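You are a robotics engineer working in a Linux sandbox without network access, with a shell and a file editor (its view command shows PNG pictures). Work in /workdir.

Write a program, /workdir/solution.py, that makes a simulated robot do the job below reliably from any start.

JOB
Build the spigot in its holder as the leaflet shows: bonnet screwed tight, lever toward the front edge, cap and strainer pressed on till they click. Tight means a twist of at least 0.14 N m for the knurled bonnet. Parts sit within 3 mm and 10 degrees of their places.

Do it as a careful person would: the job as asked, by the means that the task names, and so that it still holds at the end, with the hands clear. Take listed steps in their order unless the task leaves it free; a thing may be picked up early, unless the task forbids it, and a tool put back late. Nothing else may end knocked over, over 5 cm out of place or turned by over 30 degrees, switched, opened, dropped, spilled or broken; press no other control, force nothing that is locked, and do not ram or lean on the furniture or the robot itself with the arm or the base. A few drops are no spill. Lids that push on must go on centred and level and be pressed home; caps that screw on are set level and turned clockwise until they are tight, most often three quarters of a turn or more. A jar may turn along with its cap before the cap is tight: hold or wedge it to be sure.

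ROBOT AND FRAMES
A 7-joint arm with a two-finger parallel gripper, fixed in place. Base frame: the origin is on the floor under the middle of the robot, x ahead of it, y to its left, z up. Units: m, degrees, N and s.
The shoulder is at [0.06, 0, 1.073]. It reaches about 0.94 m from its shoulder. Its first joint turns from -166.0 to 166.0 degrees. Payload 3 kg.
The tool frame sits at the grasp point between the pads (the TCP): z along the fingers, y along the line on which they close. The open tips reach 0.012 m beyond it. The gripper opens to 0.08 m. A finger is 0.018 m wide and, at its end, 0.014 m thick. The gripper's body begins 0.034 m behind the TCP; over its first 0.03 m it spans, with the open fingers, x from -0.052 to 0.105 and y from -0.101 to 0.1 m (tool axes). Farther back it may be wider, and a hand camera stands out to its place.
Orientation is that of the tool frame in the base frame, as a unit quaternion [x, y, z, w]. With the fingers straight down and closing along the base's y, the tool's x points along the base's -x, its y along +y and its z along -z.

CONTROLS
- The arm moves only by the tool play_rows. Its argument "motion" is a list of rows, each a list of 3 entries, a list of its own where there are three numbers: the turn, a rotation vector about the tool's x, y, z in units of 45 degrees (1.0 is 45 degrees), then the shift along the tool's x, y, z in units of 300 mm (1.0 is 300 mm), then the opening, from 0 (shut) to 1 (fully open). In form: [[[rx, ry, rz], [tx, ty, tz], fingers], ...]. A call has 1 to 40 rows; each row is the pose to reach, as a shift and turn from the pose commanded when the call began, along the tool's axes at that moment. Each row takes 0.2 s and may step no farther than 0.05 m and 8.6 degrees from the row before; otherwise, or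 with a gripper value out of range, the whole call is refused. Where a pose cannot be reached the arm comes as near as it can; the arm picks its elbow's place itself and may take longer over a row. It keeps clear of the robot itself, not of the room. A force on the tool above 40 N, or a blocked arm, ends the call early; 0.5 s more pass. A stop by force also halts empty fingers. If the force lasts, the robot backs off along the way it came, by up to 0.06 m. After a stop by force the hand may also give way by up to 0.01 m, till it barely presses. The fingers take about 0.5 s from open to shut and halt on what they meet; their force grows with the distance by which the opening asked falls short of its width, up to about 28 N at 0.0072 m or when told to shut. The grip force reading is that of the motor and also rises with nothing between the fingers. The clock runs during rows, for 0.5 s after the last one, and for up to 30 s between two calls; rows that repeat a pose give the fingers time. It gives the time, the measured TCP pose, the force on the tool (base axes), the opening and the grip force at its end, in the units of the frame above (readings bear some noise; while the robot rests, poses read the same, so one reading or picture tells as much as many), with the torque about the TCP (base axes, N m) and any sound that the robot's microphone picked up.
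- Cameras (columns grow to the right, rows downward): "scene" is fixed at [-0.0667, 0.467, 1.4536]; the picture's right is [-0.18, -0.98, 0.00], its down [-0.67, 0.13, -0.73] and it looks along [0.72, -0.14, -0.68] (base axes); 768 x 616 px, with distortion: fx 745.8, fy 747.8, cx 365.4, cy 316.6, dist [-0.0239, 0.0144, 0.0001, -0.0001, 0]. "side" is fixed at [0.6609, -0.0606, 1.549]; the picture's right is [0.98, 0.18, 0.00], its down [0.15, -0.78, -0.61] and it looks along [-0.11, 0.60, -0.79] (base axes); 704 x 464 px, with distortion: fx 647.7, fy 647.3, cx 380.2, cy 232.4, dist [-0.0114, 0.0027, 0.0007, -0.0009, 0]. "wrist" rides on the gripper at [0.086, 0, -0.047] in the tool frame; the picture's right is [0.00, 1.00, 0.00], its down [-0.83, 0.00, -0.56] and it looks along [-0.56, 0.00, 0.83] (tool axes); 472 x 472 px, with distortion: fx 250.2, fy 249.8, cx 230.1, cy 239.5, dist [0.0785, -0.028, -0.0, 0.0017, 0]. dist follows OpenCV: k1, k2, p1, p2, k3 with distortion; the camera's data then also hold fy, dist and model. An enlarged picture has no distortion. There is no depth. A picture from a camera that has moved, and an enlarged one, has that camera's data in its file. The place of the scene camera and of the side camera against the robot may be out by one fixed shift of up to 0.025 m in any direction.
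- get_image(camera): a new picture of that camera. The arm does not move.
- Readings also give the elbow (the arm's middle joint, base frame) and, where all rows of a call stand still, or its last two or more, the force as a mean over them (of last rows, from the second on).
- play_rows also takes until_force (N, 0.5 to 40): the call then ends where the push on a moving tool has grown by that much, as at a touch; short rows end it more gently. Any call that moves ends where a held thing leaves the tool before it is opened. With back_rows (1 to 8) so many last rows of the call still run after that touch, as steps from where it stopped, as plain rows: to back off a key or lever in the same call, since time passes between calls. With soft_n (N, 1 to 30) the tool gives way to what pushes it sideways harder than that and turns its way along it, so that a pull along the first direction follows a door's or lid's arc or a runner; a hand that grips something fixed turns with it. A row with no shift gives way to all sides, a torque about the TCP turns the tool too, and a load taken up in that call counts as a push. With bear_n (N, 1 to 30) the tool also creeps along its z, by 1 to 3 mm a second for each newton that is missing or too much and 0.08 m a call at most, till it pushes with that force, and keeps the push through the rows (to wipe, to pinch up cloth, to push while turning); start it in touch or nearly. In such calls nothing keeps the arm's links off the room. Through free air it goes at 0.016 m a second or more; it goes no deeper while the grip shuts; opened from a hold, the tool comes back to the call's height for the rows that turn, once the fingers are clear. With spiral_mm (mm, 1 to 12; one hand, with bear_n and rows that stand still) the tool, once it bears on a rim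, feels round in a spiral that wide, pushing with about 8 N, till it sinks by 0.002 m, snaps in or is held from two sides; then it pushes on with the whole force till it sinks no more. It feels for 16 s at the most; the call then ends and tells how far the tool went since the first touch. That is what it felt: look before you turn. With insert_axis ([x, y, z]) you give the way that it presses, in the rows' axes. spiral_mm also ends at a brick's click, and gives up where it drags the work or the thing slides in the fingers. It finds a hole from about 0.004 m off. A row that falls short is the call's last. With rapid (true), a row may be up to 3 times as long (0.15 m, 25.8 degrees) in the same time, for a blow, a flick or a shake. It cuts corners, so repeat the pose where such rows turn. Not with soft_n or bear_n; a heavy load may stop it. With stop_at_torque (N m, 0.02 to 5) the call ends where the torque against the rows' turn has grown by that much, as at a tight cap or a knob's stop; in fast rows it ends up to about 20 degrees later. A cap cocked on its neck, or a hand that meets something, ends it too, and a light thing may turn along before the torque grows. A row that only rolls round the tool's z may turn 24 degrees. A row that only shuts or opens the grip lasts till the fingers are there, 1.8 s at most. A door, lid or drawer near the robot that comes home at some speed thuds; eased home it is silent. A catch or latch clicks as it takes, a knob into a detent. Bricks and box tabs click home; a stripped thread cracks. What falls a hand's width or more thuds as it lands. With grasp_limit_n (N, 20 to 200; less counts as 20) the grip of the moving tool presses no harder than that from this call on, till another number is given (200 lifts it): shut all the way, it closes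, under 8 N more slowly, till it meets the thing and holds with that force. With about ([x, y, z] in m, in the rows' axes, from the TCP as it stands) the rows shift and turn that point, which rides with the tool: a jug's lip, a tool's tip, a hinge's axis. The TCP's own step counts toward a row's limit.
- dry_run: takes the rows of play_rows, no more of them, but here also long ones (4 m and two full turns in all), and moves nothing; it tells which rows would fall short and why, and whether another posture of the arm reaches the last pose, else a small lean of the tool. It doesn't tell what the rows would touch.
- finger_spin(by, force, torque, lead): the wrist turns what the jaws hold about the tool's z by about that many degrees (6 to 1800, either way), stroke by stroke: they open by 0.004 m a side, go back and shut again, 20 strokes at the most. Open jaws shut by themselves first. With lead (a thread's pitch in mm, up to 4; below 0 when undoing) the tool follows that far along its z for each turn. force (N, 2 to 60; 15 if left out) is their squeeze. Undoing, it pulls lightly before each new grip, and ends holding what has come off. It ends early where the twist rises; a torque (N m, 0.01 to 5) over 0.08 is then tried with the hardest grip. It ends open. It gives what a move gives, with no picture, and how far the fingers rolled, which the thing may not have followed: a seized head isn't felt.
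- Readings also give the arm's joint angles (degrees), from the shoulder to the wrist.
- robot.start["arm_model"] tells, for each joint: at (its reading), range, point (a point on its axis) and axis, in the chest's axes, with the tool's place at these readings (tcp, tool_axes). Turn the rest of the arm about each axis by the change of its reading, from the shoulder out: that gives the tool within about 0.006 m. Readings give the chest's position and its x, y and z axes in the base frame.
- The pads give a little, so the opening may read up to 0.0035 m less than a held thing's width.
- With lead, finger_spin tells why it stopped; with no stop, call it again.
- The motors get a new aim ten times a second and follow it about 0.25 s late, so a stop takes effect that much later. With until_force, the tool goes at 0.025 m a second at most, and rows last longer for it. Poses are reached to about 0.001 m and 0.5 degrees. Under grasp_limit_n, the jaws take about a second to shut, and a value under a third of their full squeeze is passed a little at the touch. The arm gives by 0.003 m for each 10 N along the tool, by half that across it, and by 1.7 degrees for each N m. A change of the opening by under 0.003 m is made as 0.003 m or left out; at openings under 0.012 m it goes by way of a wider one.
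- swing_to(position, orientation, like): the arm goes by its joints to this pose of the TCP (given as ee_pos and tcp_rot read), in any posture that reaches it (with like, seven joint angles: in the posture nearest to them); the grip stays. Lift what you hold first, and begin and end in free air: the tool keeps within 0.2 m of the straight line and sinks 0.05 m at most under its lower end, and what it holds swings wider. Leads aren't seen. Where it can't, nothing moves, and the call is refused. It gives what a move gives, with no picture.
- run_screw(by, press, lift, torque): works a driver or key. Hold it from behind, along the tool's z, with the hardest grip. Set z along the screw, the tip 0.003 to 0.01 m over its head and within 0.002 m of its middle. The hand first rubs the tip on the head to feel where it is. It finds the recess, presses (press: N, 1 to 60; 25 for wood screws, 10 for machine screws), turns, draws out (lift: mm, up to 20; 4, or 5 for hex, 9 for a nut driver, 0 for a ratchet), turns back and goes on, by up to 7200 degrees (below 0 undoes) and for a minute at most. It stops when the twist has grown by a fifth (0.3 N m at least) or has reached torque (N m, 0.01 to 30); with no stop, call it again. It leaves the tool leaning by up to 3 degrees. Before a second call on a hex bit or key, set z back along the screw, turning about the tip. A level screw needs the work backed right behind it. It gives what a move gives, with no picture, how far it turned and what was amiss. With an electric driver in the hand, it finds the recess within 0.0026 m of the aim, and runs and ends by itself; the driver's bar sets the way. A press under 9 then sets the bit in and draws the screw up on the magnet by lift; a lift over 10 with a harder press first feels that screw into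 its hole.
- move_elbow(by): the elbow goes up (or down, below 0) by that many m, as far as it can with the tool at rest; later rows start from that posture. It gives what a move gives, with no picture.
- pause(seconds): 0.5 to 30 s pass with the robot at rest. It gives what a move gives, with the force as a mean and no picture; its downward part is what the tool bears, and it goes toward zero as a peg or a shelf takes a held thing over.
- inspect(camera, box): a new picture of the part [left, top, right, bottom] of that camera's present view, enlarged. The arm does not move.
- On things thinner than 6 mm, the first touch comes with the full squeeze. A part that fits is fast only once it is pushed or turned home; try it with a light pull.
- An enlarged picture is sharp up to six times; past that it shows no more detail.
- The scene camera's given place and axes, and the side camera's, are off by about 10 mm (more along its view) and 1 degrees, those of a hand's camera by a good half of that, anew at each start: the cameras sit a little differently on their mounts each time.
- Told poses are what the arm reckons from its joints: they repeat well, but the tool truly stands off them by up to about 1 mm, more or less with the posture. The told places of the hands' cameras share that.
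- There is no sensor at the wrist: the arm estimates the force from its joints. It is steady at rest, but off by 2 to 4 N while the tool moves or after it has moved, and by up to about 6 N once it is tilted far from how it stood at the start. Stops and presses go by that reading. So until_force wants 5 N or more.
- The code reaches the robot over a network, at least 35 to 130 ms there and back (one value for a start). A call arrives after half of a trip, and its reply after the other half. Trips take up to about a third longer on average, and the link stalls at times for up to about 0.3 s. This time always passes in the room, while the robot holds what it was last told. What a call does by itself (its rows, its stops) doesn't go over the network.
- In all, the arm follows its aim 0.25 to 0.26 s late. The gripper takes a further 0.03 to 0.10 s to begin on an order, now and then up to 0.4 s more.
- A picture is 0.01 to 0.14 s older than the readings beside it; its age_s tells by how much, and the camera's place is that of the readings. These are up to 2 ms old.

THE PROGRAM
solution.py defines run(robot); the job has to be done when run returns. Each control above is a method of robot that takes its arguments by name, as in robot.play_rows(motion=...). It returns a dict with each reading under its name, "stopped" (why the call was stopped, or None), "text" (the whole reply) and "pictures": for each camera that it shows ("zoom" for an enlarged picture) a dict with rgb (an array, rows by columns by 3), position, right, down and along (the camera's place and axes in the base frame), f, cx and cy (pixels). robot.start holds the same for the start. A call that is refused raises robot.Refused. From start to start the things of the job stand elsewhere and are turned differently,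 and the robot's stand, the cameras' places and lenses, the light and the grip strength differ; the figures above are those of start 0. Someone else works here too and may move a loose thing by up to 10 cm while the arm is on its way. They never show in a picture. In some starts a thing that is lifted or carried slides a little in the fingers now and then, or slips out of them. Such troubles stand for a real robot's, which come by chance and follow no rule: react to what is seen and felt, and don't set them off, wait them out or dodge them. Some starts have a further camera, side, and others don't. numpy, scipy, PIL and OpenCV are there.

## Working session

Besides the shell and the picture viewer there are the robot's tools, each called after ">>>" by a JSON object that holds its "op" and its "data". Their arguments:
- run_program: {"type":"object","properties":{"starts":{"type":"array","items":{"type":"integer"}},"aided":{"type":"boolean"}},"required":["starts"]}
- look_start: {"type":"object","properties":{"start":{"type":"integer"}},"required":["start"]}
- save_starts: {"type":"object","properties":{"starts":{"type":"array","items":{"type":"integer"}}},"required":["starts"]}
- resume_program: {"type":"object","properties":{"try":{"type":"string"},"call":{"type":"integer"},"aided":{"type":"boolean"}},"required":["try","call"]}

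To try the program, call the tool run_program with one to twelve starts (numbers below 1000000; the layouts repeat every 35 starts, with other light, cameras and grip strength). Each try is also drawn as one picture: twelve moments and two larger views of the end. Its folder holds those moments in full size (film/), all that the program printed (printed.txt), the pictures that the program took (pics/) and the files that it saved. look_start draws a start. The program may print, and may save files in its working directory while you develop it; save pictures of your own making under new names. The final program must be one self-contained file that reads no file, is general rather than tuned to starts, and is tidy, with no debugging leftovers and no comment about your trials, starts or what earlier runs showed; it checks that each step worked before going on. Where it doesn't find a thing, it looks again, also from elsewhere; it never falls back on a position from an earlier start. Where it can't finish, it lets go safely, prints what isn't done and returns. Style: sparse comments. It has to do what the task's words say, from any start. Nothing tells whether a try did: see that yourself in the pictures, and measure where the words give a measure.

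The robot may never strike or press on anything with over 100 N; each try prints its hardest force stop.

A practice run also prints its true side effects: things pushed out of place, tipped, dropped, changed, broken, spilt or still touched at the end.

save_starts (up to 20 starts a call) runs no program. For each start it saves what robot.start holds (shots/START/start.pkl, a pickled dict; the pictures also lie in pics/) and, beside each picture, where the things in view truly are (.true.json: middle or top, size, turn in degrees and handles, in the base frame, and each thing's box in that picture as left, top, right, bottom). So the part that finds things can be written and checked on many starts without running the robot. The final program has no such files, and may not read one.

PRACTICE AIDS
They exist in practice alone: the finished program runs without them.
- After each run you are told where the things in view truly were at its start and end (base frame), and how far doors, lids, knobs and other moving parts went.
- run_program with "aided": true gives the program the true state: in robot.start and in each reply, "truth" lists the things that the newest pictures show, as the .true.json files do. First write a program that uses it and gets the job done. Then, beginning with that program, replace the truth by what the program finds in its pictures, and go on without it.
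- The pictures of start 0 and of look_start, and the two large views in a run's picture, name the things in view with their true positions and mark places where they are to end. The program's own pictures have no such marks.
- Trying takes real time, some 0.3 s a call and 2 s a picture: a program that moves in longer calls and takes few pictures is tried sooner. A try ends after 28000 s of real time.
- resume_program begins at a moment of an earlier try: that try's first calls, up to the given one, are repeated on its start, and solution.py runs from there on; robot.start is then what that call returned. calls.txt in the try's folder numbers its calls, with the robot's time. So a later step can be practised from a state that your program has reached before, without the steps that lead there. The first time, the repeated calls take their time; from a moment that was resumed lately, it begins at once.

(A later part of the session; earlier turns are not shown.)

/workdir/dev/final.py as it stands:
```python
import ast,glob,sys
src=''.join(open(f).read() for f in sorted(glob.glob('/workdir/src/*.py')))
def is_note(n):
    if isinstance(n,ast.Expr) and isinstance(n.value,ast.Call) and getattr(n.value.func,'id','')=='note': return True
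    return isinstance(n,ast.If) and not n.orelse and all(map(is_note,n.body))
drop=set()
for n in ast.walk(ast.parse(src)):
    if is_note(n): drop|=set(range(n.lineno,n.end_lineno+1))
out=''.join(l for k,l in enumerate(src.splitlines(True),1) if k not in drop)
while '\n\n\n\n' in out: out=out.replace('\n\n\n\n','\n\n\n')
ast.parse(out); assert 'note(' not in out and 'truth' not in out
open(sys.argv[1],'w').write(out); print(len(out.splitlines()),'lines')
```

```bash
cd /workdir && cp -r src /tmp/src_067 && python3 dev/final.py /workdir/solution.py && sed -n 1,560p solution.py
```

```text
2181 lines
"""Builds the crock spigot in its holder. Lengths are in mm and angles in degrees; poses are 4x4 matrices."""
from contextlib import suppress
from functools import cache
from itertools import chain, pairwise
from typing import NamedTuple

import cv2
import numpy as np
from numpy.linalg import inv, norm
from scipy.optimize import least_squares
from scipy.spatial import cKDTree
from scipy.spatial.transform import Rotation

TABLE = 740.0
X, Y, Z = np.eye(3)


# ---------------------------------------------------------------- poses

def shift(x=0.0, y=0.0, z=0.0):
    T = np.eye(4)
    T[:3, 3] = x, y, z
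    return T


def turn(axis, angle=1.0):
    T = np.eye(4)
    T[:3, :3] = cv2.Rodrigues(np.radians(np.asarray(axis, float) * angle))[0]
    return T


def frame(axes, origin):
    T = shift(*origin)
    T[:3, :3] = axes
    return T


def apply(T, points):
    return np.asarray(points, float) @ T[:3, :3].T + T[:3, 3]


def unit(v):
    return v / np.maximum(norm(v, axis=-1, keepdims=True), 1e-9)


def rotvec(T):
    return Rotation.from_matrix(T[:3, :3]).as_rotvec(degrees=True)


def heading(v):
    return np.degrees(np.arctan2(v[1], v[0]))


def wrap(angle, period=360.0):
    return (angle + period / 2) % period - period / 2


def between(a, b):
    return np.degrees(np.arccos(np.clip(unit(a) @ unit(b), -1, 1)))


def near(A, B, distance, angle):
    return norm((A - B)[:3, 3]) < distance and norm(rotvec(A @ inv(B))) < angle


def nudge(T, step, about):
    """T shifted by step[:3] and turned by step[3:] about a point, in the outer frame."""
    return shift(*(about + step[:3])) @ turn(step[3:]) @ shift(*-about) @ T


def grid(extent, step):
    axes = [np.arange(-int(e / step), int(e / step) + 1) * step for e in extent]
    return np.stack(np.meshgrid(*axes), -1).reshape(-1, 3).astype(float)

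# ---------------------------------------------------------------- shapes

class Shape:
    """Convex solids, for hiding and clearance, and the edges that show in a picture."""

    def __init__(self, spacing=1.5):
        self.spacing = spacing
        self.solids, self.hulls, self.barrels = [], [], []
        self.points, self.tangents, self.corners = np.zeros((3, 0, 3))

    def _solid(self, outline, span, T):
        a = np.array(outline, float)
        d = np.roll(a, -1, 0) - a
        n = unit(np.c_[d[:, 1], -d[:, 0]])
        n *= np.sign(np.sum(n * (a - a.mean(0))))
        keep = np.ones(len(a), bool) if span else (a[:, 0] > 0) | (d[:, 0] != 0)
        self.solids.append((inv(T), n[keep], np.sum(n * a, 1)[keep], span))
        if span:
            corners = [(x, y, z) for x, y in a for z in span]
        else:
            corners = [(r * np.cos(k * np.pi / 6), r * np.sin(k * np.pi / 6), z) for r, z in a for k in range(12)]
        self.hulls.append(apply(T, corners))
        self.corners = np.vstack(self.hulls)

    def lathe(self, outline, T=np.eye(4)):
        self._solid(outline, None, T)

    def tube(self, inner, outer, z0, z1, T=np.eye(4), outlined=True):
        self.lathe([(inner, z0), (outer, z0), (outer, z1), (inner, z1)], T)
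        if outlined:
            self.barrels.append((T, outer, z0, z1))

    def prism(self, outline, z0, z1, T=np.eye(4)):
        self._solid(outline, (z0, z1), T)

    def box(self, x, y, z, T=np.eye(4)):
        self.prism([(x[0], y[0]), (x[1], y[0]), (x[1], y[1]), (x[0], y[1])], *sorted(z), T)

    def _edge(self, points, tangents, T):
        self.points = np.vstack([self.points, apply(T, points)])
        self.tangents = np.vstack([self.tangents, unit(tangents) @ T[:3, :3].T])

    def circle(self, r, z, T=np.eye(4), arc=(0, 360)):
        n = max(4, int(np.radians(arc[1] - arc[0]) * max(round(r), 4) / self.spacing))
        a = np.radians(arc[0] + (arc[1] - arc[0]) * (np.arange(n) + 0.5) / n)
        self._edge(np.c_[r * np.cos(a), r * np.sin(a), np.full(n, z)], np.c_[-np.sin(a), np.cos(a), 0 * a], T)

    def line(self, *corners, T=np.eye(4)):
        for a, b in zip(np.array(corners[:-1], float), np.array(corners[1:], float)):
            n = max(3, int(norm(b - a) / self.spacing))
            self._edge(a + np.outer((np.arange(n) + 0.5) / n, b - a), np.tile(b - a, (n, 1)), T)

    def port(self, wall, r, z, angle):
        """The edge of a cross hole of radius r in a round wall."""
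        a = (np.arange(14) + 0.5) * 2 * np.pi / 14
        y, x = r * np.cos(a), np.sqrt(wall ** 2 - (r * np.cos(a)) ** 2)
        self._edge(np.c_[x, y, z + r * np.sin(a)], np.c_[y * np.sin(a) / x, -np.sin(a), np.cos(a)], turn(Z, angle))

    def add(self, other, T):
        self.solids += [(P @ inv(T), *solid) for P, *solid in other.solids]
        self.barrels += [(T @ P, *barrel) for P, *barrel in other.barrels]
        self.hulls += [apply(T, hull) for hull in other.hulls]
        self.corners = np.vstack(self.hulls)
        self._edge(other.points, other.tangents, T)

    def finished(self, middle=(0, 0, 0)):
        self.middle = np.array(middle, float)
        self.radius = norm(self.corners - self.middle, axis=1).max(initial=0)
        return self

    def distance(self, points):
        """Distance from the solids, negative inside; near corners it is a little short."""
        best = np.full(len(points), np.inf)
        for T, n, c, span in self.solids:
            p = apply(T, points)
            if span:
                d = np.maximum((n @ p[:, :2].T - c[:, None]).max(0), np.maximum(span[0] - p[:, 2], p[:, 2] - span[1]))
            else:
                d = (n @ np.array([np.hypot(p[:, 0], p[:, 1]), p[:, 2]]) - c[:, None]).max(0)
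            best = np.minimum(best, d)
        return best

    def skin(self, step):
        """Points on the surface, about step apart."""
        lo, hi = self.corners.min(0), self.corners.max(0)
        points = (lo + hi) / 2 + grid((hi - lo) / 2 + step, step)
        points = points[abs(self.distance(points)) < 0.55 * step]
        for _ in range(3):
            slope = np.transpose([self.distance(points + e) - self.distance(points - e) for e in 0.01 * np.eye(3)])
            points = points - unit(slope) * self.distance(points)[:, None]
        rails = [np.linspace(a, b, int(2 * norm(b - a) / step) + 2) for a, b in self.corners.reshape(-1, 2, 3)]
        return np.vstack([points, *rails])

    def edges(self, eye):
        """Edge points and tangents, with the outlines of round walls as seen from eye."""
        points, tangents = [self.points], [self.tangents]
        for T, r, z0, z1 in self.barrels:
            e = apply(inv(T), eye)
            if np.hypot(e[0], e[1]) > 1.5 * r:
                n = max(3, int((z1 - z0) / self.spacing))
                z = z0 + (z1 - z0) * (np.arange(n) + 0.5) / n
                for side in (-1, 1):
                    a = np.arctan2(e[1], e[0]) + side * np.arccos(r / np.hypot(e[0], e[1]))
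                    points.append(apply(T, np.c_[np.full(n, r * np.cos(a)), np.full(n, r * np.sin(a)), z]))
                    tangents.append(np.tile(T[:3, 2], (n, 1)))
        return np.vstack(points), np.vstack(tangents)


RAY = np.r_[0.5, 1, 1.6, np.arange(2.5, 30, 1.5), np.arange(30, 80, 3)]


def hidden(points, eye, things):
    """Which points lie behind one of things, a list of (shape, pose, margin)."""
    rays = points[:, None] + unit(eye - points)[:, None] * RAY[:, None]
    out = np.zeros(len(points), bool)
    for shape, T, margin in things:
        left = np.flatnonzero(~out)
        d = shape.distance(apply(inv(T), rays[left].reshape(-1, 3))).reshape(len(left), len(RAY))
        out[left] = (d < margin).any(1)
    return out


# ---------------------------------------------------------------- the things of the job
# The holder's x runs from spout to shank and its y away from the front edge. Round parts lie along their z.

ALONG_X = turn(Y, 90)
FLOOR = 34.1
SHANK = shift(z=17.55) @ ALONG_X
RINGS = dict(seal=(5.46, 12.87, 2.35, 1.0), gasket=(8.4, 15.88, 3.05, 1.22))
ARROW = [(-19.2, -27, 56.3), (-6.05, -32.1, 56.3), (-6.05, -21.9, 56.3)]


def holder_shape():
    s = Shape(3.0)
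    w, l, top = 21.8, 33.83, 55.85
    s.box((-32, 32), (-56, 56), (0, 8))
    s.box((-w, w), (-l, l), (8, FLOOR))
    for j in (-1, 1):
        s.prism([(-FLOOR, j * l), (-top, j * l), (-top, j * 19.6), (2 - top, j * 17.6), (-FLOOR, j * 17.6)], -w, w, ALONG_X)
        s.line((-w, j * 19.6, top), (-w, j * l, top), (w, j * l, top), (w, j * 19.6, top), (-w, j * 19.6, top))
        s.line((-17.8, j * 17.6, top - 2), (17.8, j * 17.6, top - 2))
        s.line((-17.8, j * 17.6, FLOOR), (17.8, j * 17.6, FLOOR))
        s.line((-w, j * l, 8), (w, j * l, 8))
        s.line((j * w, -l, 8), (j * w, l, 8))
        s.line((j * w, -8.75, FLOOR), (j * w, 8.75, FLOOR))
        for i in (-1, 1):
            s.box((i * 17.8, i * w), (j * 8.75, j * 17.6), (FLOOR, top - 0.5))
            s.line((i * w, j * l, 8), (i * w, j * l, top))
            for x in (17.8, w):
                s.line((i * x, j * 8.75, FLOOR), (i * x, j * 8.75, top - 3))
            s.circle(3.16, 8.75, shift(i * 20.05, j * 45.05))
    s.line(*ARROW, ARROW[0])
    return s.finished((0, 0, 36))


def shank_shape():
    s = Shape(1.0)
    s.tube(0, 8.02, 27.05, 60.6, SHANK)
    s.tube(0, 6.5, 60, 62.1, SHANK, outlined=False)
    for r, x in (8.02, 60.65), (6.53, 62.1):
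        s.circle(r, x, SHANK)
    return s.finished(apply(SHANK, (0, 0, 58)))


def body_shape():
    s = Shape()
    s.add(shank_shape(), np.eye(4))
    s.tube(13.4, 17.05, 0.7, 35)
    s.tube(0, 16, 0, 2.5, outlined=False)
    s.tube(14.7, 16.7, 30, 35.55, outlined=False)
    s.tube(0, 8, 15, 24, SHANK, outlined=False)
    s.tube(0, 15.8, 24.1, 27.05, SHANK)
    s.tube(0, 7.5, -40, -16, SHANK)
    s.tube(0, 7.5, 3, 22, shift(x=-43), outlined=False)
    for r, z in (16.75, 35.55), (14.67, 35.55), (13.4, 34.2), (17.05, 0.7):
        s.circle(r, z)
    for x in (24.1, 27.05):
        s.circle(15.8, x, SHANK)
    return s.finished((0, 0, 25))


def liner_shape():
    s = Shape()
    s.tube(10.35, 13.02, 0.8, 29.5)
    for r, z in (13.02, 29.9), (11.2, 29.95), (10.35, 29.2), (13.02, 0.8), (11.2, 0.05), (10.35, 0.8):
        s.circle(r, z)
    for angle in (0, 90, 180, 270):
        s.port(13.02, 3.42, 15, angle)
    return s.finished((0, 0, 18))


def core_shape():
    s = Shape(1.0)
    s.tube(0, 10.02, 1, 29.9)
    s.tube(0, 5, 29.9, 44.35)
    s.box((-3.9, 3.9), (-2.8, 2.8), (44, 56.9))
    s.tube(0, 2.62, 56.9, 65.25)
    s.tube(0, 1.8, 65, 66.05, outlined=False)
    for r, z in (10.02, 1), (9.7, 29.9), (5, 29.9), (5, 44.35), (2.62, 65.25), (1.8, 66.05):
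        s.circle(r, z)
    for k in (-1, 1):
        a, b = 3.9 * k, 2.8 * k
        s.line((a, -b, 46), (a, -b, 56.9), (a, b, 56.9))
        s.line((a, b, 46), (a, b, 56.9), (-a, b, 56.9))
        s.port(10.02, 3.9, 14.9, 90 * k)
    return s.finished((0, 0, 35))


def ring_shape(name, width=99.0):
    """The rings are soft: between the fingers they are only so wide along their y."""
    inner, outer, half, lead = RINGS[name]
    squeeze = max(1 - width / 2 / outer, 0)
    s, T = Shape(), np.diag([1 + squeeze / 7, 1 - squeeze, 1, 1])
    s.lathe([(inner, lead - half), (inner + lead, -half), (outer, -half), (outer, half), (inner + lead, half), (inner, half - lead)], T)
    s.barrels += [(T, outer, -half, half)] * 3
    for k in (-1, 1):
        for r, z in (outer, half), (inner + lead, half), (inner, half - lead):
            s.circle(r, k * z, T)
    return s.finished((0, 0, 0))


def bonnet_shape():
    s = Shape()
    s.tube(5.53, 20.75, 12, 20.05)
    s.tube(17.5, 21, 0.2, 12)
    for r, z in (20.72, 20.05), (5.53, 20.05), (21, 0.3), (18.75, 0.2), (17.4, 1.5), (7.05, 12):
        s.circle(r, z)
    return s.finished((0, 0, 15))


def lever_shape():
    s = Shape()
    s.box((-6, 6), (-51, -4), (0, 12))
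    for k in (-1, 1):
        s.box((k * 4.5, k * 9.9), (-5, 5), (0, 12))
        s.prism([(-9.9, k * 3.4), (9.9, k * 3.4), (9.3, k * 6), (5.5, k * 9.8), (-5.5, k * 9.8), (-9.3, k * 6)], 0, 12)
    for z in (0.1, 12):
        for k in (-1, 1):
            s.line((k * 5.98, -48, z), (k * 5.98, -9.93, z), (k * 9.32, -6.6, z))
            s.line((k * 9.94, -4, z), (k * 9.94, 3, z))
            s.line((k * 3.4, -51.7, z), (k * 5.6, -49.6, z))
            s.line((k * 6, 8.9, z), (k * 9, 5.9, z))
        s.line((-2.5, -52.05, z), (2.5, -52.05, z))
        s.line((-3, 9.85, z), (3, 9.85, z))
    s.line((-4.47, -3.38, 12), (4.47, -3.38, 12), (4.47, 3.38, 12), (-4.47, 3.38, 12), (-4.47, -3.38, 12))
    return s.finished((0, -12, 9))


def cap_shape():
    s = Shape(1.0)
    s.tube(0, 8.52, 0.05, 12.4)
    s.lathe([(0, 12.4), (8.5, 12.4), (6, 14.9), (0, 14.9)])
    for r, z in (3.5, 0.05), (8.52, 0.05), (8.52, 12.4), (6, 14.9):
        s.circle(r, z)
    return s.finished((0, 0, 9))


def strainer_shape():
    s = Shape()
    s.tube(8.35, 11.48, 0.05, 16)
    s.tube(0, 10.52, 16, 37)
    s.lathe([(0, 37), (10.5, 37), (7.5, 40), (0, 40)])
    for r, z in (11.45, 0), (9.67, 0), (8.35, 1.3), (11.45, 16), (7.55, 40):
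        s.circle(r, z)
    return s.finished((0, 0, 14))


def rest_shape():
    s = Shape(4.0)
    s.box((-24, 24), (-80, 80), (0, 5))
    for z in (0, 5):
        s.line((-24, -80, z), (24, -80, z), (24, 80, z), (-24, 80, z), (-24, -80, z))
    s.tube(0, 8, 5, 12.5, shift(y=56), outlined=False)
    for k in (-1, 1):
        s.box((k * 3.7, k * 7.5), (-13.75, 13.75), (5, 13.5))
        s.box((-3.3, 3.3), (k * 13.5, k * 17), (5, 13))
        s.box((-13.5, 13.5), (k * 9.7 - 56, k * 12.8 - 56), (5, 10))
    return s.finished((0, 0, 5))


def bottle_shape():
    s = Shape(3.0)
    s.lathe([(0, 0), (29, 0), (29, 100), (17, 145), (0, 145)])
    s.circle(13.5, 145)
    return s.finished((0, 0, 70))


def leaflet_shape():
    """A wall that leans back from the leaflet's front edge."""
    s = Shape()
    s.prism([(0, -5), (-275, 175), (-275, 220), (0, 220)], -650, 260, ALONG_X)
    return s.finished((0, 0, 0))


def finger_shape(opening):
    s = Shape()
    for k in (-1, 1):
        y = opening / 2
        s.box((-9, 9), (k * y, k * (y + 14)), (-6, 12))
        s.prism([(6, k * (y + 7)), (6, k * (y + 15)), (40, k * (y + 27)), (40, k * (y + 12))], -10.5, 10.5, ALONG_X)
    return s.finished((0, 0, 0))


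def pad_shape():
    """The edges that the wrist camera sees of the open fingers."""
    s = Shape(0.8)
    for k in (-1, 1):
        s.line((7.5, k * 43, 10.68), (7.5, k * 50, 10.68))
        s.line((-9, k * 43.5, -5.5), (-9, k * 48, -5.5))
        s.line((8.73, k * 54.33, -4), (8.72, k * 54.26, 8))
        s.line((9, k * 49.36, -4), (8.72, k * 49.49, 8))
    return s.finished((0, 0, 0))


def hand_shape():
    s = Shape()
    s.prism([(17, -34), (28, -90), (-28, -90), (-17, -34)], -102, 102, turn(X, 90))
    s.box((-32, 32), (-102, 102), (-125, -90))
    s.box((-53, -20), (-22, 22), (-86, -42))
    s.box((76, 114), (-19, 19), (-83, -44))
    s.prism([(20, -82), (80, -58), (85, -80), (25, -104)], -10, 10, turn(X, 90))
    s.tube(0, 50, -290, -105, outlined=False)
    return s.finished((0, 0, -60))


SHAPES = dict(holder=holder_shape(), rest=rest_shape(), body=body_shape(), liner=liner_shape(), core=core_shape(),
              seal=ring_shape("seal"), bonnet=bonnet_shape(), lever=lever_shape(), cap=cap_shape(),
              gasket=ring_shape("gasket"), strainer=strainer_shape(),
              shank=shank_shape(), leaflet=leaflet_shape(), bottle=bottle_shape(), pads=pad_shape())

# ---------------------------------------------------------------- pictures

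def told_pose(picture):
    axes = np.transpose([picture["right"], picture["down"], picture["along"]])
    return frame(Rotation.from_matrix(axes).as_matrix(), 1000 * np.array(picture["position"]))


class View:
    """An undistorted picture with its camera pose and its oriented edge points."""

    def __init__(self, picture, pose):
        self.rgb = np.ascontiguousarray(picture["rgb"])
        self.f, self.centre = picture["f"], np.array([picture["cx"], picture["cy"]])
        self.size = np.array(self.rgb.shape[1::-1])
        self.pose = pose
        self.screens = []
        self.maps = None
        self._find_edges()

    @property
    def eye(self):
        return self.pose[:3, 3]

    def _find_edges(self):
        image = cv2.GaussianBlur(np.sqrt(self.rgb.astype(np.float32) + 12), (0, 0), 1.1)
        gx, gy = (cv2.Scharr(image, -1, a, 1 - a) / 32 for a in (1, 0))
        xx, yy, xy = (gx * gx).sum(2), (gy * gy).sum(2), (gx * gy).sum(2)
        strength = np.sqrt((xx + yy + np.hypot(xx - yy, 2 * xy)) / 2)
        v, u = np.nonzero(strength[3:-3, 3:-3] > max(0.11, 2.8 * np.median(strength)))
        u, v = u + 3, v + 3
        angle = np.arctan2(2 * xy[v, u], xx[v, u] - yy[v, u]) / 2
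        at, normal = np.c_[u, v].astype(float), np.c_[np.cos(angle), np.sin(angle)]
        mid = strength[v, u]
        lo, hi, far_lo, far_hi = (sample(strength, at + k * normal) for k in (-1, 1, -3, 3))
        peak = (mid > lo) & (mid >= hi) & (np.minimum(far_lo, far_hi) < 0.6 * mid)
        offset = (lo - hi)[peak] / (2 * (lo + hi - 2 * mid)[peak])
        self.edge_normal, self.edge_strength = normal[peak], mid[peak]
        self.edge_at = at[peak] + offset[:, None] * self.edge_normal
        self.tree = cKDTree(self.edge_at)

    def drop_edges(self, which):
        self.edge_at, self.edge_normal, self.edge_strength = (a[~which] for a in (self.edge_at, self.edge_normal, self.edge_strength))
        self.tree = cKDTree(self.edge_at)

    def project(self, points):
        p = (points - self.eye) @ self.pose[:3, :3]
        return self.centre + self.f * p[..., :2] / np.maximum(p[..., 2:], 1)

    def normals(self, points, tangents):
        """Picture places of edge points, and the edges' normals there."""
        at = self.project(points)
        d = unit(self.project(points + 0.1 * tangents) - at)
        return at, np.stack([d[..., 1], -d[..., 0]], -1)

    def inside(self, at, border=4):
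        return ((at > border) & (at < self.size - 1 - border)).all(-1)

    def scale(self, point):
        """Pixels to a millimetre at a point."""
        return self.f / max((point - self.eye) @ self.pose[:3, 2], 1)

    def on_level(self, at, z):
        ray = np.concatenate([(at - self.centre) / self.f, np.ones(at.shape[:-1] + (1,))], -1) @ self.pose[:3, :3].T
        return self.eye + ray * (z - self.eye[2]) / np.minimum(ray[..., 2:], -1e-3)

    def edge_distance(self, at, normal):
        """Pixels to the nearest edge of like direction, to the nearest pixel."""
        if self.maps is None:
            angle = np.degrees(np.arctan2(self.edge_normal[:, 1], self.edge_normal[:, 0]))
            u, v = np.rint(self.edge_at).astype(int).T
            self.maps = np.zeros((12, *self.rgb.shape[:2]), np.float32)
            for k in range(12):
                mask, like = np.ones(self.rgb.shape[:2], np.uint8), abs(wrap(angle - 15 * k, 180)) < 16
                mask[v[like], u[like]] = 0
                self.maps[k] = cv2.distanceTransform(mask, cv2.DIST_L2, 3)
        k = np.rint(np.degrees(np.arctan2(normal[..., 1], normal[..., 0])) / 15).astype(int) % 12
        p = np.clip(np.rint(at).astype(int), 0, self.size - 1)
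        return self.maps[k, p[..., 1], p[..., 0]]

    def nearest(self, at, normal, reach):
        """For each model point the signed pixel gap to the nearest like edge, nan where there is none."""
        gap = np.full(len(at), np.nan)
        if len(self.edge_at) and len(at):
            d, i = self.tree.query(at, k=int(np.clip(5 * reach, 8, 40)), distance_upper_bound=reach + 0.7)
            i = np.minimum(i, len(self.edge_at) - 1)
            n = self.edge_normal[i]
            like = np.einsum("ijk,ik->ij", n, normal)
            d = np.where(abs(like) > 0.94, d, np.inf)
            best, rows = d.argmin(1), np.arange(len(at))
            found = np.isfinite(d[rows, best])
            across = np.sum((self.edge_at[i[rows, best]] - at) * n[rows, best], 1)
            gap[found] = across[found] / like[rows, best][found]
        return gap


def sample(image, at):
    u, v = np.clip(at, 0, np.array(image.shape[1::-1]) - 1.001).T
    i, j = v.astype(int), u.astype(int)
    a, b = v - i, u - j
    return (image[i, j] * (1 - b) + image[i, j + 1] * b) * (1 - a) + (image[i + 1, j] * (1 - b) + image[i + 1, j + 1] * b) * a


def visible(shape, T, view):
    """The edge points and tangents of a shape, in its own frame, that a view would show."""
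    points, tangents = shape.edges(apply(inv(T), view.eye))
    placed = apply(T, points)
    keep = view.inside(view.project(placed))
    keep &= abs(np.sum(unit(placed - view.eye) * (tangents @ T[:3, :3].T), 1)) < 0.97
    keep[keep] = ~hidden(placed[keep], view.eye, [(shape, T, -0.08)] + view.screens)
    return points[keep], tangents[keep]


def gaps(view, T, points, tangents, reach):
    at, normal = view.normals(apply(T, points), tangents @ T[:3, :3].T)
    return normal, view.nearest(at, normal, reach)


def pull(view, T, points, tangents, about, reach):
    """The normal equations by which a view's edges shift a pose and turn it about a point."""
    pixels = max(reach * view.scale(about), 1.2)
    normal, gap = gaps(view, T, points, tangents, pixels)
    ok = np.isfinite(gap)
    placed, n = apply(T, points[ok]), normal[ok]
    p = (placed - view.eye) @ view.pose[:3, :3]
    g = np.c_[n, -np.sum(n * p[:, :2], 1) / p[:, 2]] * (view.f / p[:, 2:]) @ view.pose[:3, :3].T
    J = np.c_[g, np.radians(np.cross(placed - about, g))]
    w = 0.5 / (1 + (2.5 * gap[ok] / pixels) ** 2) ** 2 / max(1, pixels / 2) ** 2
    return (J.T * w) @ J, (J.T * w) @ gap[ok]


def refine(shape, T, views, slack, reaches=(1.5, 0.8, 0.4, 0.25), prior=None, axes=np.eye(3)):
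    """Fits a pose to the edges. slack: how far it may be from prior along axes (mm) and about them (degrees).

    Returns the pose and the share of its edges that the views show."""
    prior = T if prior is None else prior
    free = np.kron(np.eye(2), axes) * np.array(slack, float)
    scaled = np.linalg.pinv(free)
    for reach in reaches:
        seen = [(view, *visible(shape, T, view)) for view in views]
        for _ in range(3):
            about = apply(T, shape.middle)
            A, b = np.eye(6), -scaled @ np.r_[about - apply(prior, shape.middle), rotvec(T @ inv(prior))]
            for view, points, tangents in seen:
                stiffness, force = pull(view, T, points, tangents, about, reach)
                A, b = A + free.T @ stiffness @ free, b + free.T @ force
            T = nudge(T, free @ np.linalg.solve(A, b), about)
    return T, support(shape, T, views, seen)


def support(shape, T, views, seen=None, reach=0.2):
    hits, count = 0.0, 8
    for view, points, tangents in seen or [(view, *visible(shape, T, view)) for view in views]:
        pixels = max(reach * view.scale(apply(T, shape.middle)), 1.2)
        gap = gaps(view, T, points, tangents, pixels)[1]
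        hits += np.nansum(np.clip(1.3 - abs(gap) / pixels, 0, 1))
        count += len(points)
```

```bash
cd /workdir && sed -n 560,1010p solution.py
```

```text
        count += len(points)
    return hits / count


def swivel(shape, T, views, period):
    """The best fit among those turns of T about its own z that leave it as level as it is: (pose, support)."""
    reach = 1.3 if period == 360 else 0.4
    turns = [T @ turn(Z, a) for a in range(0, period or 1, 3)]
    turns = [P for P in turns if period < 360 or max(abs(P - T)[2, :2]) < 0.15]
    turns.sort(key=lambda P: -support(shape, P, views, reach=reach))
    fits = [refine(shape, P, views, (0.5, 0.5, 0.2, 0.3, 0.3, 3), (reach, 0.5, 0.25), axes=T[:3, :3]) for P in [T] + turns[:4]]
    return max(fits, key=lambda fit: fit[1])


def sweep(shape, T, views, offsets, blur):
    """Coarse scores of the pose T shifted by each of offsets; blur is the gap (mm) that still counts."""
    score, count = np.zeros(len(offsets)), np.full(len(offsets), 6.0)
    for view in views:
        points, tangents = visible(shape, T, view)
        stride = max(1, len(points) // 90)
        placed = apply(T, points[::stride])
        normal = view.normals(placed, tangents[::stride] @ T[:3, :3].T)[1]
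        at = view.project(placed + offsets[:, None])
        inside = view.inside(at)
        pixels = max(blur * view.scale(apply(T, shape.middle)), 1.5)
        score += (np.clip(1 - view.edge_distance(at, normal) / pixels, 0, 1) * inside).sum(1)
        count += len(placed)
    return score / count


def candidates(shape, guesses, views, step, keep):
    """The likeliest poses among the guesses, each a pose and the offsets to try it at, which lie step apart."""
    found = []
    for T, offsets in guesses:
        score = sweep(shape, T, views, offsets, 1.3 * step)
        for _ in range(max(2, keep // len(guesses))):
            k = score.argmax()
            found.append((score[k], shift(*offsets[k]) @ T))
            score[norm(offsets - offsets[k], axis=1) < 1.8 * step] = -1
    return [T for _, T in sorted(found, key=lambda item: -item[0])[:keep]]


def search(shape, guesses, views, extent, step, slack, keep=4):
    """The best fit within extent (mm along x, y, z) of any of the guesses: (pose, support)."""
    reaches = [r for r in (3.2, 1.6, 0.8) if r < 1.7 * step] + [0.4, 0.25]
    found = candidates(shape, [(T, grid(extent, step)) for T in guesses], views, step, keep)
    fits = [refine(shape, T, views, slack, reaches) for T in found]
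    return max(fits, key=lambda fit: fit[1])


# ---------------------------------------------------------------- the arm

DOWN = turn(Y, 180)
MOUNT = frame(np.transpose([Y, (-0.8267, 0, -0.5627), (-0.5627, 0, 0.8267)]), (85.7, 0, -46.6))


def lean_of(T):
    """The turn about a level axis that takes a tool from upright to T."""
    return unit(np.cross(-Z, T[:3, 2])) * between(-Z, T[:3, 2])


class Joints:
    """The arm's geometry: which posture reaches a pose, and where its links are then."""

    def __init__(self, start):
        model = start["arm_model"]
        chest = frame(np.transpose(start["chest axes"]), 1000 * np.array(start["chest position"]))
        self.zero, self.range = np.array(model["at"]), np.array(model["range"])
        self.points = apply(chest, 1000 * np.array(model["point"]))
        self.axes = unit(np.array(model["axis"]) @ chest[:3, :3].T)
        self.tool = chest @ frame(np.transpose(model["tool_axes"]), 1000 * np.array(model["tcp"]))
        self.shoulder = self.points[0]

    def bearing(self, T):
        return heading(T[:3, 3] - 200 * T[:3, 2] - self.shoulder)

    def roll(self, T):
        """About what the last joint reads at a pose."""
        yaw = heading(-(turn(-lean_of(T)) @ T)[:3, 0])
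        middle = self.range[6].mean()
        return wrap(self.bearing(T) - yaw - middle) + middle

    def forward(self, angles):
        R, t = np.tile(np.eye(3), (len(angles), 1, 1)), np.zeros((len(angles), 3))
        points, axes = [], []
        for k in range(7):
            points.append(R @ self.points[k] + t)
            axes.append(R @ self.axes[k])
            step = Rotation.from_rotvec(axes[k] * (angles[:, [k]] - self.zero[k]), degrees=True).as_matrix()
            R, t = step @ R, np.einsum("nij,nj->ni", step, t - points[k]) + points[k]
        return R @ self.tool[:3, :3], R @ self.tool[:3, 3] + t, np.stack(points, 1), np.stack(axes, 1)

    def solve(self, poses):
        """For each pose: the room (degrees) left to the joints' limits, below 0 if out of reach, their places and their angles."""
        poses = np.array(poses)
        angles = np.array([(self.bearing(T), 45, 0, 85, 0, 55, self.roll(T)) for T in poses])
        limits = self.range.copy()
        limits[3, 0] = 32  # the elbow is straight here
        mobility = np.array([1, 1, 0.15, 1, 0.6, 1, 1])
        for k in range(24):
            R, p, points, axes = self.forward(angles)
            twist = Rotation.from_matrix(poses[:, :3, :3] @ R.transpose(0, 2, 1)).as_rotvec()
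            error = np.c_[(poses[:, :3, 3] - p) / 300, twist]
            J = np.concatenate([np.cross(axes, p[:, None] - points) / 300, axes], 2) * mobility[:, None]
            damped = J.transpose(0, 2, 1) @ J + (0.02 if k < 6 else 0.001) * np.eye(6)
            step = np.degrees(J @ np.linalg.solve(damped, error[..., None]))[..., 0] * mobility
            step /= np.maximum(1, abs(step).max(1, keepdims=True) / 20)
            angles = np.clip(angles + step, *limits.T)
        room = np.minimum(angles - limits[:, 0], limits[:, 1] - angles).min(1)
        # A wrist that passes through its straight pose may come out turned over.
        bend = np.degrees(np.arcsin(np.sin(np.radians(angles[:, 5])) * np.cos(np.radians(angles[:, 4]))))
        return np.where(abs(error).max(1) < 0.002, np.minimum(room, np.maximum(bend + 5, 0)), -1), points, angles

    def path(self, A, B, step=20.0):
        """Poses from A to B: straight, and rolling the way that the last joint can go."""
        yaw = wrap(self.bearing(B) - self.bearing(A)) - self.roll(B) + self.roll(A)
        first, last = lean_of(A), lean_of(B)
        way = B[:3, 3] - A[:3, 3]
        n = int(max(norm(way) / step, (abs(yaw) + norm(last - first)) / 8)) + 1
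        upright = turn(-first) @ A
        return [frame((turn(first + k * (last - first)) @ turn(Z, k * yaw) @ upright)[:3, :3], A[:3, 3] + k * way)
                for k in np.arange(1, n + 1) / n]


class Arm:
    """Moves the tool and takes pictures. Poses are in the frame that the wrist camera's told place gives."""

    def __init__(self, robot):
        self.robot, self.joints = robot, Joints(robot.start)
        self.bias, self.eye_error, self.clicked = np.zeros(3), np.eye(4), False
        self.read(robot.start)
        self.aim, self.asked = self.tool, 80.0
        # The tool's readings wander by a millimetre; a larger offset of the camera's told place is real.
        offset = (inv(self.tool @ MOUNT) @ told_pose(robot.start["pictures"]["wrist"]))[:3, 3]
        self.told_mount = MOUNT @ shift(*offset * (abs(offset) > 1.8))

    def read(self, reply):
        self.reply = reply
        self.tool = frame(Rotation.from_quat(reply["tcp_rot"]).as_matrix(), 1000 * np.array(reply["ee_pos"]) + self.bias)
        self.force, self.opening = np.array(reply["wrist_force"]), 1000 * reply["opening"]
        self.clicked |= any(word in str(reply.get("heard")) for word in ("snap", "click"))
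        return reply

    def rows(self, poses):
        steps = [inv(self.aim) @ T for T in poses]
        return [[(rotvec(D) / 45).tolist(), (D[:3, 3] / 300).tolist(), float(self.asked / 80)] for D in steps]

    def play(self, poses, loaded=False, **options):
        """One call. Returns why it stopped, or None. loaded: something may keep the tool from its aim."""
        try:
            reply = self.read(self.robot.play_rows(motion=self.rows(poses), **options))
        except self.robot.Refused as refusal:
            return str(refusal)
        off = np.r_[poses[-1][:3, 3] - self.tool[:3, 3], rotvec(poses[-1] @ inv(self.tool))]
        slack = np.repeat([40, 10] if loaded else [0.6, 0.3], 3) * (not reply["stopped"])
        self.aim = nudge(self.tool, np.clip(off, -slack, slack), self.tool[:3, 3])
        return reply["stopped"]

    def follow(self, poses, **options):
        for k in range(0, len(poses), 20):
            stopped = self.play(poses[k:k + 20] + poses[-1:] * (k + 20 >= len(poses)), **options)
            if stopped:
                return stopped

    def move(self, goal, step=20.0, **options):
        return self.follow(self.joints.path(self.aim, goal, step), **options)

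    def travel(self, poses):
        """Follows a long way in stages. The arm picks its own posture, which lets the elbow sink unless it is raised again."""
        for k in range(0, len(poses), 10):
            sag = self.joints.solve([self.tool])[1][0, 3, 2] - 1000 * self.reply["elbow"][2]
            if sag > 50:
                self.read(self.robot.move_elbow(by=sag / 1000))
            if stopped := self.follow(poses[k:k + 10]):
                return stopped

    def assume(self, angles):
        """Goes by the joints to a posture. False if the arm finds no way there."""
        R, p = self.joints.forward(np.array([angles]))[:2]
        try:
            self.read(self.robot.swing_to(position=(p[0] / 1000).tolist(), orientation=Rotation.from_matrix(R[0]).as_quat().tolist(),
                                          like=list(map(float, angles))))
        except self.robot.Refused:
            return False
        self.aim = self.tool
        return True

    def swing(self, goal):
        """Goes to a pose high up, in the arm's usual posture.

        If need be it turns round stretched upright, and first backs away from the mast on its stand."""
        wanted = self.joints.solve([goal])[2][0]
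        for back in () if self.assume(wanted) else (0, 50):
            arc = np.linspace(0, back * np.sign(self.joints.bearing(self.tool)), 1 + back // 4)
            self.follow([nudge(self.aim, np.r_[0, 0, 0, a * Z], self.joints.shoulder) for a in arc])
            now = self.reply["joint angles"]
            upright = [(angles[0], -25, angles[2], 45, angles[4], 20, angles[6]) for angles in (now, wanted)]
            if all(self.assume(angles) for a, b in pairwise([now, *upright, wanted]) for angles in np.linspace(a, b, 4)[1:]):
                break
        self.travel(self.joints.path(self.aim, goal, 40))

    def settle(self, goal):
        """Goes to a pose close by as exactly as the arm can."""
        for _ in range(3):
            stopped = self.move(goal, 8)
            if stopped or abs(self.aim - goal)[:3, 3].max() < 0.1 and abs(rotvec(goal @ inv(self.aim))).max() < 0.1:
                return stopped

    def ease(self):
        """Takes back the push that the tool exerts."""
        if norm(self.aim[:3, 3] - self.tool[:3, 3]) > 0.8:
            self.move(self.tool)

    def push(self, end, way, force, beyond, until_click, off):
        """Pushes along way in small steps, till the force is reached or the tool is so far beyond the pose end.

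        It begins off its line by the vector off, and takes what it bears on back to that line."""
        # The arm yields less along the line from its shoulder, so a straight push is aimed a little aside.
        line = unit(self.tool[:3, 3] - self.joints.shoulder)
        give = way - 0.7 * line * (line @ way)
        aside, idle, lag = give / (give @ way) - way, self.force, 0.0
        for _ in range(40):
            gone = (self.tool - end)[:3, 3] @ way
            if gone > beyond or lag > 30 or (idle - self.force) @ way > force or until_click and self.clicked:
                break
            if self.play([shift(*(gone + lag + 2.5) * way + lag * aside + np.clip(1.5 - lag / 3, -0.3, 1) * off) @ end] * 2, loaded=True):
                break
            lag = (self.aim - self.tool)[:3, 3] @ way

    def grip(self, opening):
        self.asked = np.clip(opening, 0, 80)
        for _ in range(3):
            if not self.play([self.aim] * 2) or abs(self.opening - self.asked) < 3:
                break

    def spin(self, angle, torque, pitch):
        """Turns what stands between the fingers. True if the torque was reached."""
        reply = self.read(self.robot.finger_spin(by=angle, force=20, torque=torque, lead=pitch))
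        self.aim, self.asked = self.tool, min(self.opening, 80)
        return "torque" in reply["text"]

    def camera(self, tool):
        return tool @ MOUNT @ self.eye_error

    def picture(self, camera, box):
        picture = self.robot.inspect(camera=camera, box=[int(round(v)) for v in box])["pictures"]["zoom"]
        if camera != "wrist":
            return View(picture, told_pose(picture))
        tool = told_pose(picture) @ inv(self.told_mount)
        change = tool[:3, 3] - self.tool[:3, 3]
        self.bias, self.tool, self.aim = self.bias + change, tool, shift(*change) @ self.aim
        view = View(picture, self.camera(tool))
        view.tool = tool
        return view

    def look(self, point, size, camera="wrist"):
        """An enlarged picture of about size mm round a point."""
        lens = self.robot.start["pictures"][camera]
        p = apply(inv(self.camera(self.tool) if camera == "wrist" else told_pose(lens)), point)
        ray, depth = p[:2] / max(p[2], 1), max(p[2], 1)
        square = min(ray @ ray, 1.5)
        at = (lens["cx"], lens["cy"]) + lens["f"] * ray * (1 + lens["dist"][0] * square + lens["dist"][1] * square ** 2)
        limit = np.array(lens["rgb"].shape[1::-1]) - 1
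        half = limit / 2 * np.clip(lens["f"] * size / depth / limit.min(), 0.17, 1)
        at = np.clip(at, half, limit - half)
        return self.picture(camera, np.r_[at - half, at + half])


# ---------------------------------------------------------------- finding things

RING = np.array([turn(Z, a)[:3, 0] for a in range(0, 360, 20)])


def tints(view):
    """Redness against blue and against green for each pixel, as logs of ratios, and the log of brightness."""
    r, g, b = np.log(cv2.GaussianBlur(view.rgb.astype(np.float32), (0, 0), 1.0) + 6).transpose(2, 0, 1)
    return r - b, r - g, (r + g + b) / 3


def shares(view, mask, points):
    """For each row of points, the share that falls on a mask."""
    at = view.project(points)
    u, v = np.clip(np.rint(at).astype(int), 0, view.size - 1).transpose(2, 0, 1)
    return (mask[v, u] & view.inside(at)).mean(1)


def peaks(places, score, least, apart, count):
    """The places with the highest scores, keeping apart."""
    score, found = score.copy(), []
    while len(found) < count and score.max(initial=0) > least:
        found.append(places[score.argmax()])
        score[norm(places - found[-1], axis=1) < apart] = 0
    return found


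def covered(view, things, margin):
    """Which pixels show one of things, a list of (shape, pose), or lie within margin of it."""
    mask = np.zeros(view.rgb.shape[:2], np.uint8)
    for shape, T in things:
        for corners in shape.hulls:
            at = np.clip(view.project(apply(T, corners)), -3e4, 3e4)
            cv2.fillConvexPoly(mask, cv2.convexHull(at.astype(np.int32)), 1)
    return cv2.dilate(mask, np.ones((2 * margin + 1,) * 2, np.uint8)) > 0


def holder_spots(view, shoulder):
    """Places in reach where something of the holder's colour and size stands on the bench, the likeliest first."""
    places = np.r_[shoulder[:2], TABLE] + grid((900, 900, 0), 8)
    places = places[(norm(places - shoulder, axis=1) < 950) & view.inside(view.project(places))]
    warmth, redness, light = tints(view)
    brown = (warmth > 0.25) & (redness > 0.17) & (light < np.percentile(light, 90) - 0.45)
    score = shares(view, brown, places[:, None] + np.vstack([22 * RING + 8 * Z, 22 * RING + 45 * Z, 36 * RING + 8 * Z]))
    score *= shares(view, warmth < 0.05, places[:, None] + np.vstack([95 * RING, 125 * RING]))
    return peaks(places, score, 0.15, 70, 3)


def arrow_first(view, holder):
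    """The holder's pose, or its half turn: the one that has the blue arrow where the picture shows it."""
    weights = np.array([(2, 1, 1), (1, 2, 1), (1, 1, 2), (4 / 3,) * 3]) / 4
    warmth = tints(view)[0]
    return min((holder, holder @ turn(Z, 180)), key=lambda T: sample(warmth, view.project(apply(T, weights @ ARROW))).mean())


def bench_tints(view, holder):
    at = view.project(apply(holder, grid((250, 150, 0), 10)))
    at = at[view.inside(at)]
    return np.array([np.median(sample(tint, at) if len(at) else tint) for tint in tints(view)])


def against_bench(view, holder):
    """The tints of a view less those of the bench round the holder."""
    return np.array(tints(view)) - bench_tints(view, holder)[:, None, None]


def find_leaflet(view, holder):
    """Where the bench's colour gives way to the leaflet's behind the holder: (pose, score)."""
    warmth = against_bench(view, holder)[0]
    poses = np.array([holder @ shift(y=y) @ turn(Z, a) for y in range(100, 340, 4) for a in range(-30, 31, 2)])
    face, front = (np.array([(x, y, z) for x in range(-140, 141, 20) for y, z in row])
                   for row in ([(4, 5), (9, 12)], [(-6, 0), (-16, 0)]))
    face, front = (points @ poses[:, :3, :3].transpose(0, 2, 1) + poses[:, None, :3, 3] for points in (face, front))
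    score = shares(view, warmth > 0.22, face) * shares(view, warmth < 0.22, front)
    return poses[score.argmax()], score.max()


def find_bottles(view, holder):
    """Places where a light, round cap stands over a dark shoulder, as seen from above."""
    warmth, _, light = against_bench(view, holder)
    centre = view.on_level(view.centre, holder[2, 3])
    offsets = grid((220, 220, 0), 2)
    places = (centre + offsets)[:, None]
    score = sweep(SHAPES["bottle"], shift(*centre), [view], offsets, 3.5)
    score *= shares(view, light > 0, places + np.vstack([4 * RING[::3], 10 * RING[::2]]) + 145 * Z)
    score *= shares(view, (warmth > 0.3) & (light < -0.15), places + 18 * RING + 80 * Z)
    return peaks(places[:, 0], score, 0.3, 50, 6)


def part_spots(view, holder, known, least):
    """Places on the bench with edges that none of the known things explains, the likeliest first."""
    u, v = np.rint(view.edge_at).astype(int).T
    edges = np.zeros(view.rgb.shape[:2], np.float32)
    edges[v, u] = np.minimum(view.edge_strength, 0.5)
    explained = covered(view, known, 3)
    places = apply(holder, grid((380, 280, 0), 5) + 14 * Z)
    places = places[view.inside(view.project(places))]
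    density = sample(cv2.GaussianBlur(edges * ~explained, (0, 0), 7), view.project(places))
    bench = shares(view, (abs(against_bench(view, holder)[0]) < 0.25) | explained, places[:, None] + np.vstack([45 * RING, 70 * RING]))
    return peaks(places, np.minimum(density, 0.03 + density / 5) * bench ** 2, least, 28, 30)


def calibrate(sightings, pads, holder):
    """The wrist camera's error on its mount and the holder's pose that suit all that the camera saw.

    sightings of the holder and pads, those of the open fingers, are lists of (view, pose)."""
    terms = []
    for name, seen in ("holder", sightings), ("pads", pads):
        shape = SHAPES[name]
        for view, T in seen:
            stiffness = pull(view, T, *visible(shape, T, view), apply(T, shape.middle), 0.25)[0]
            weight = np.linalg.cholesky(inv(inv(stiffness + 1e-3 * np.eye(6)) + 0.005 * np.eye(6))).T
            terms.append((shape.middle, view.tool, inv(view.pose) @ T, weight, name == "pads"))

    def poses(v):
        return shift(*v[:3]) @ turn(v[3:6]), shift(v[6], v[7], TABLE + v[8]) @ turn(v[9:]) @ turn(Z, heading(holder[:3, 0]))

    def residuals(v):
        error, H = poses(v)
        out = [v[:3] / 6, v[3:6] / 0.6, v[8:11] / (0.7, 0.1, 0.1)]
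        for middle, tool, relative, weight, own in terms:
            T, expected = tool @ MOUNT @ error @ relative, tool if own else H
            out.append(weight @ np.r_[apply(T, middle) - apply(expected, middle), rotvec(T @ inv(expected))])
        return np.concatenate(out)

    fit = least_squares(residuals, np.r_[np.zeros(6), holder[:2, 3], np.zeros(4)], loss="soft_l1", f_scale=2)
    return *poses(fit.x), fit.fun[9:].std()


# ---------------------------------------------------------------- keeping clear

HAND = hand_shape().skin(10)
FINGERS = finger_shape(20).skin(3.5)


def fingers(opening):
    return FINGERS + np.sign(FINGERS) * Y * (opening - 20) / 2


def shape_of(name):
    return SHAPES[name.split()[0]]


@cache
def skin_of(name):
    return SHAPES[name].skin(4)


class Room:
    """What stands where, and how near the robot comes to it."""

    def __init__(self, joints, level=TABLE, poses=()):
        self.joints, self.level, self.poses = joints, level, dict(poses)

    def copy(self):
        return Room(self.joints, self.level, self.poses)

    def clearance(self, points, radius=0.0, ignore=()):
        """The least gap between balls round points and the room, up to 30 mm."""
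        least = 30 if "bench" in ignore else min(30, points[:, 2].min() - radius - self.level + 0.5)
        for name, T in self.poses.items():
            shape = shape_of(name)
            near = norm(points - apply(T, shape.middle), axis=1) < shape.radius + radius + max(least, 0)
            if name not in ignore and near.any():
                least = min(least, shape.distance(apply(inv(T), points[near])).min() - radius)
        return least

    def gap(self, poses, opening, load=None, ignore=(), enough=0.5, spare=3):
        """The least gap between the room and the robot with its load, which is points in the tool's frame.

        With an opening of None the fingers don't count. Once the gap is below enough, it isn't worked out further.
        There is no gap unless the joints keep spare degrees from their limits."""
        poses, least = np.array(poses), 30
        for points, radius in (HAND, 3), (None if opening is None else fingers(opening), 0), (load, 0):
            if points is not None:
                placed = points @ poses[:, :3, :3].transpose(0, 2, 1) + poses[:, None, :3, 3]
                least = min(least, self.clearance(placed.reshape(-1, 3), radius, ignore))
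            if least < enough:
                return least
        slack, joints, _ = self.joints.solve(poses)
        elbow, wrist, flange = joints[:, 3], joints[:, 4], poses[:, :3, 3] - 207 * poses[:, :3, 2]
        links = np.vstack([wrist + k * (elbow - wrist) for k in (0, 0.15, 0.3, 0.45, 0.6)] + [(wrist + flange) / 2])
        return min(least, self.clearance(links, 68, ignore)) if slack.min() > spare else -np.inf
```

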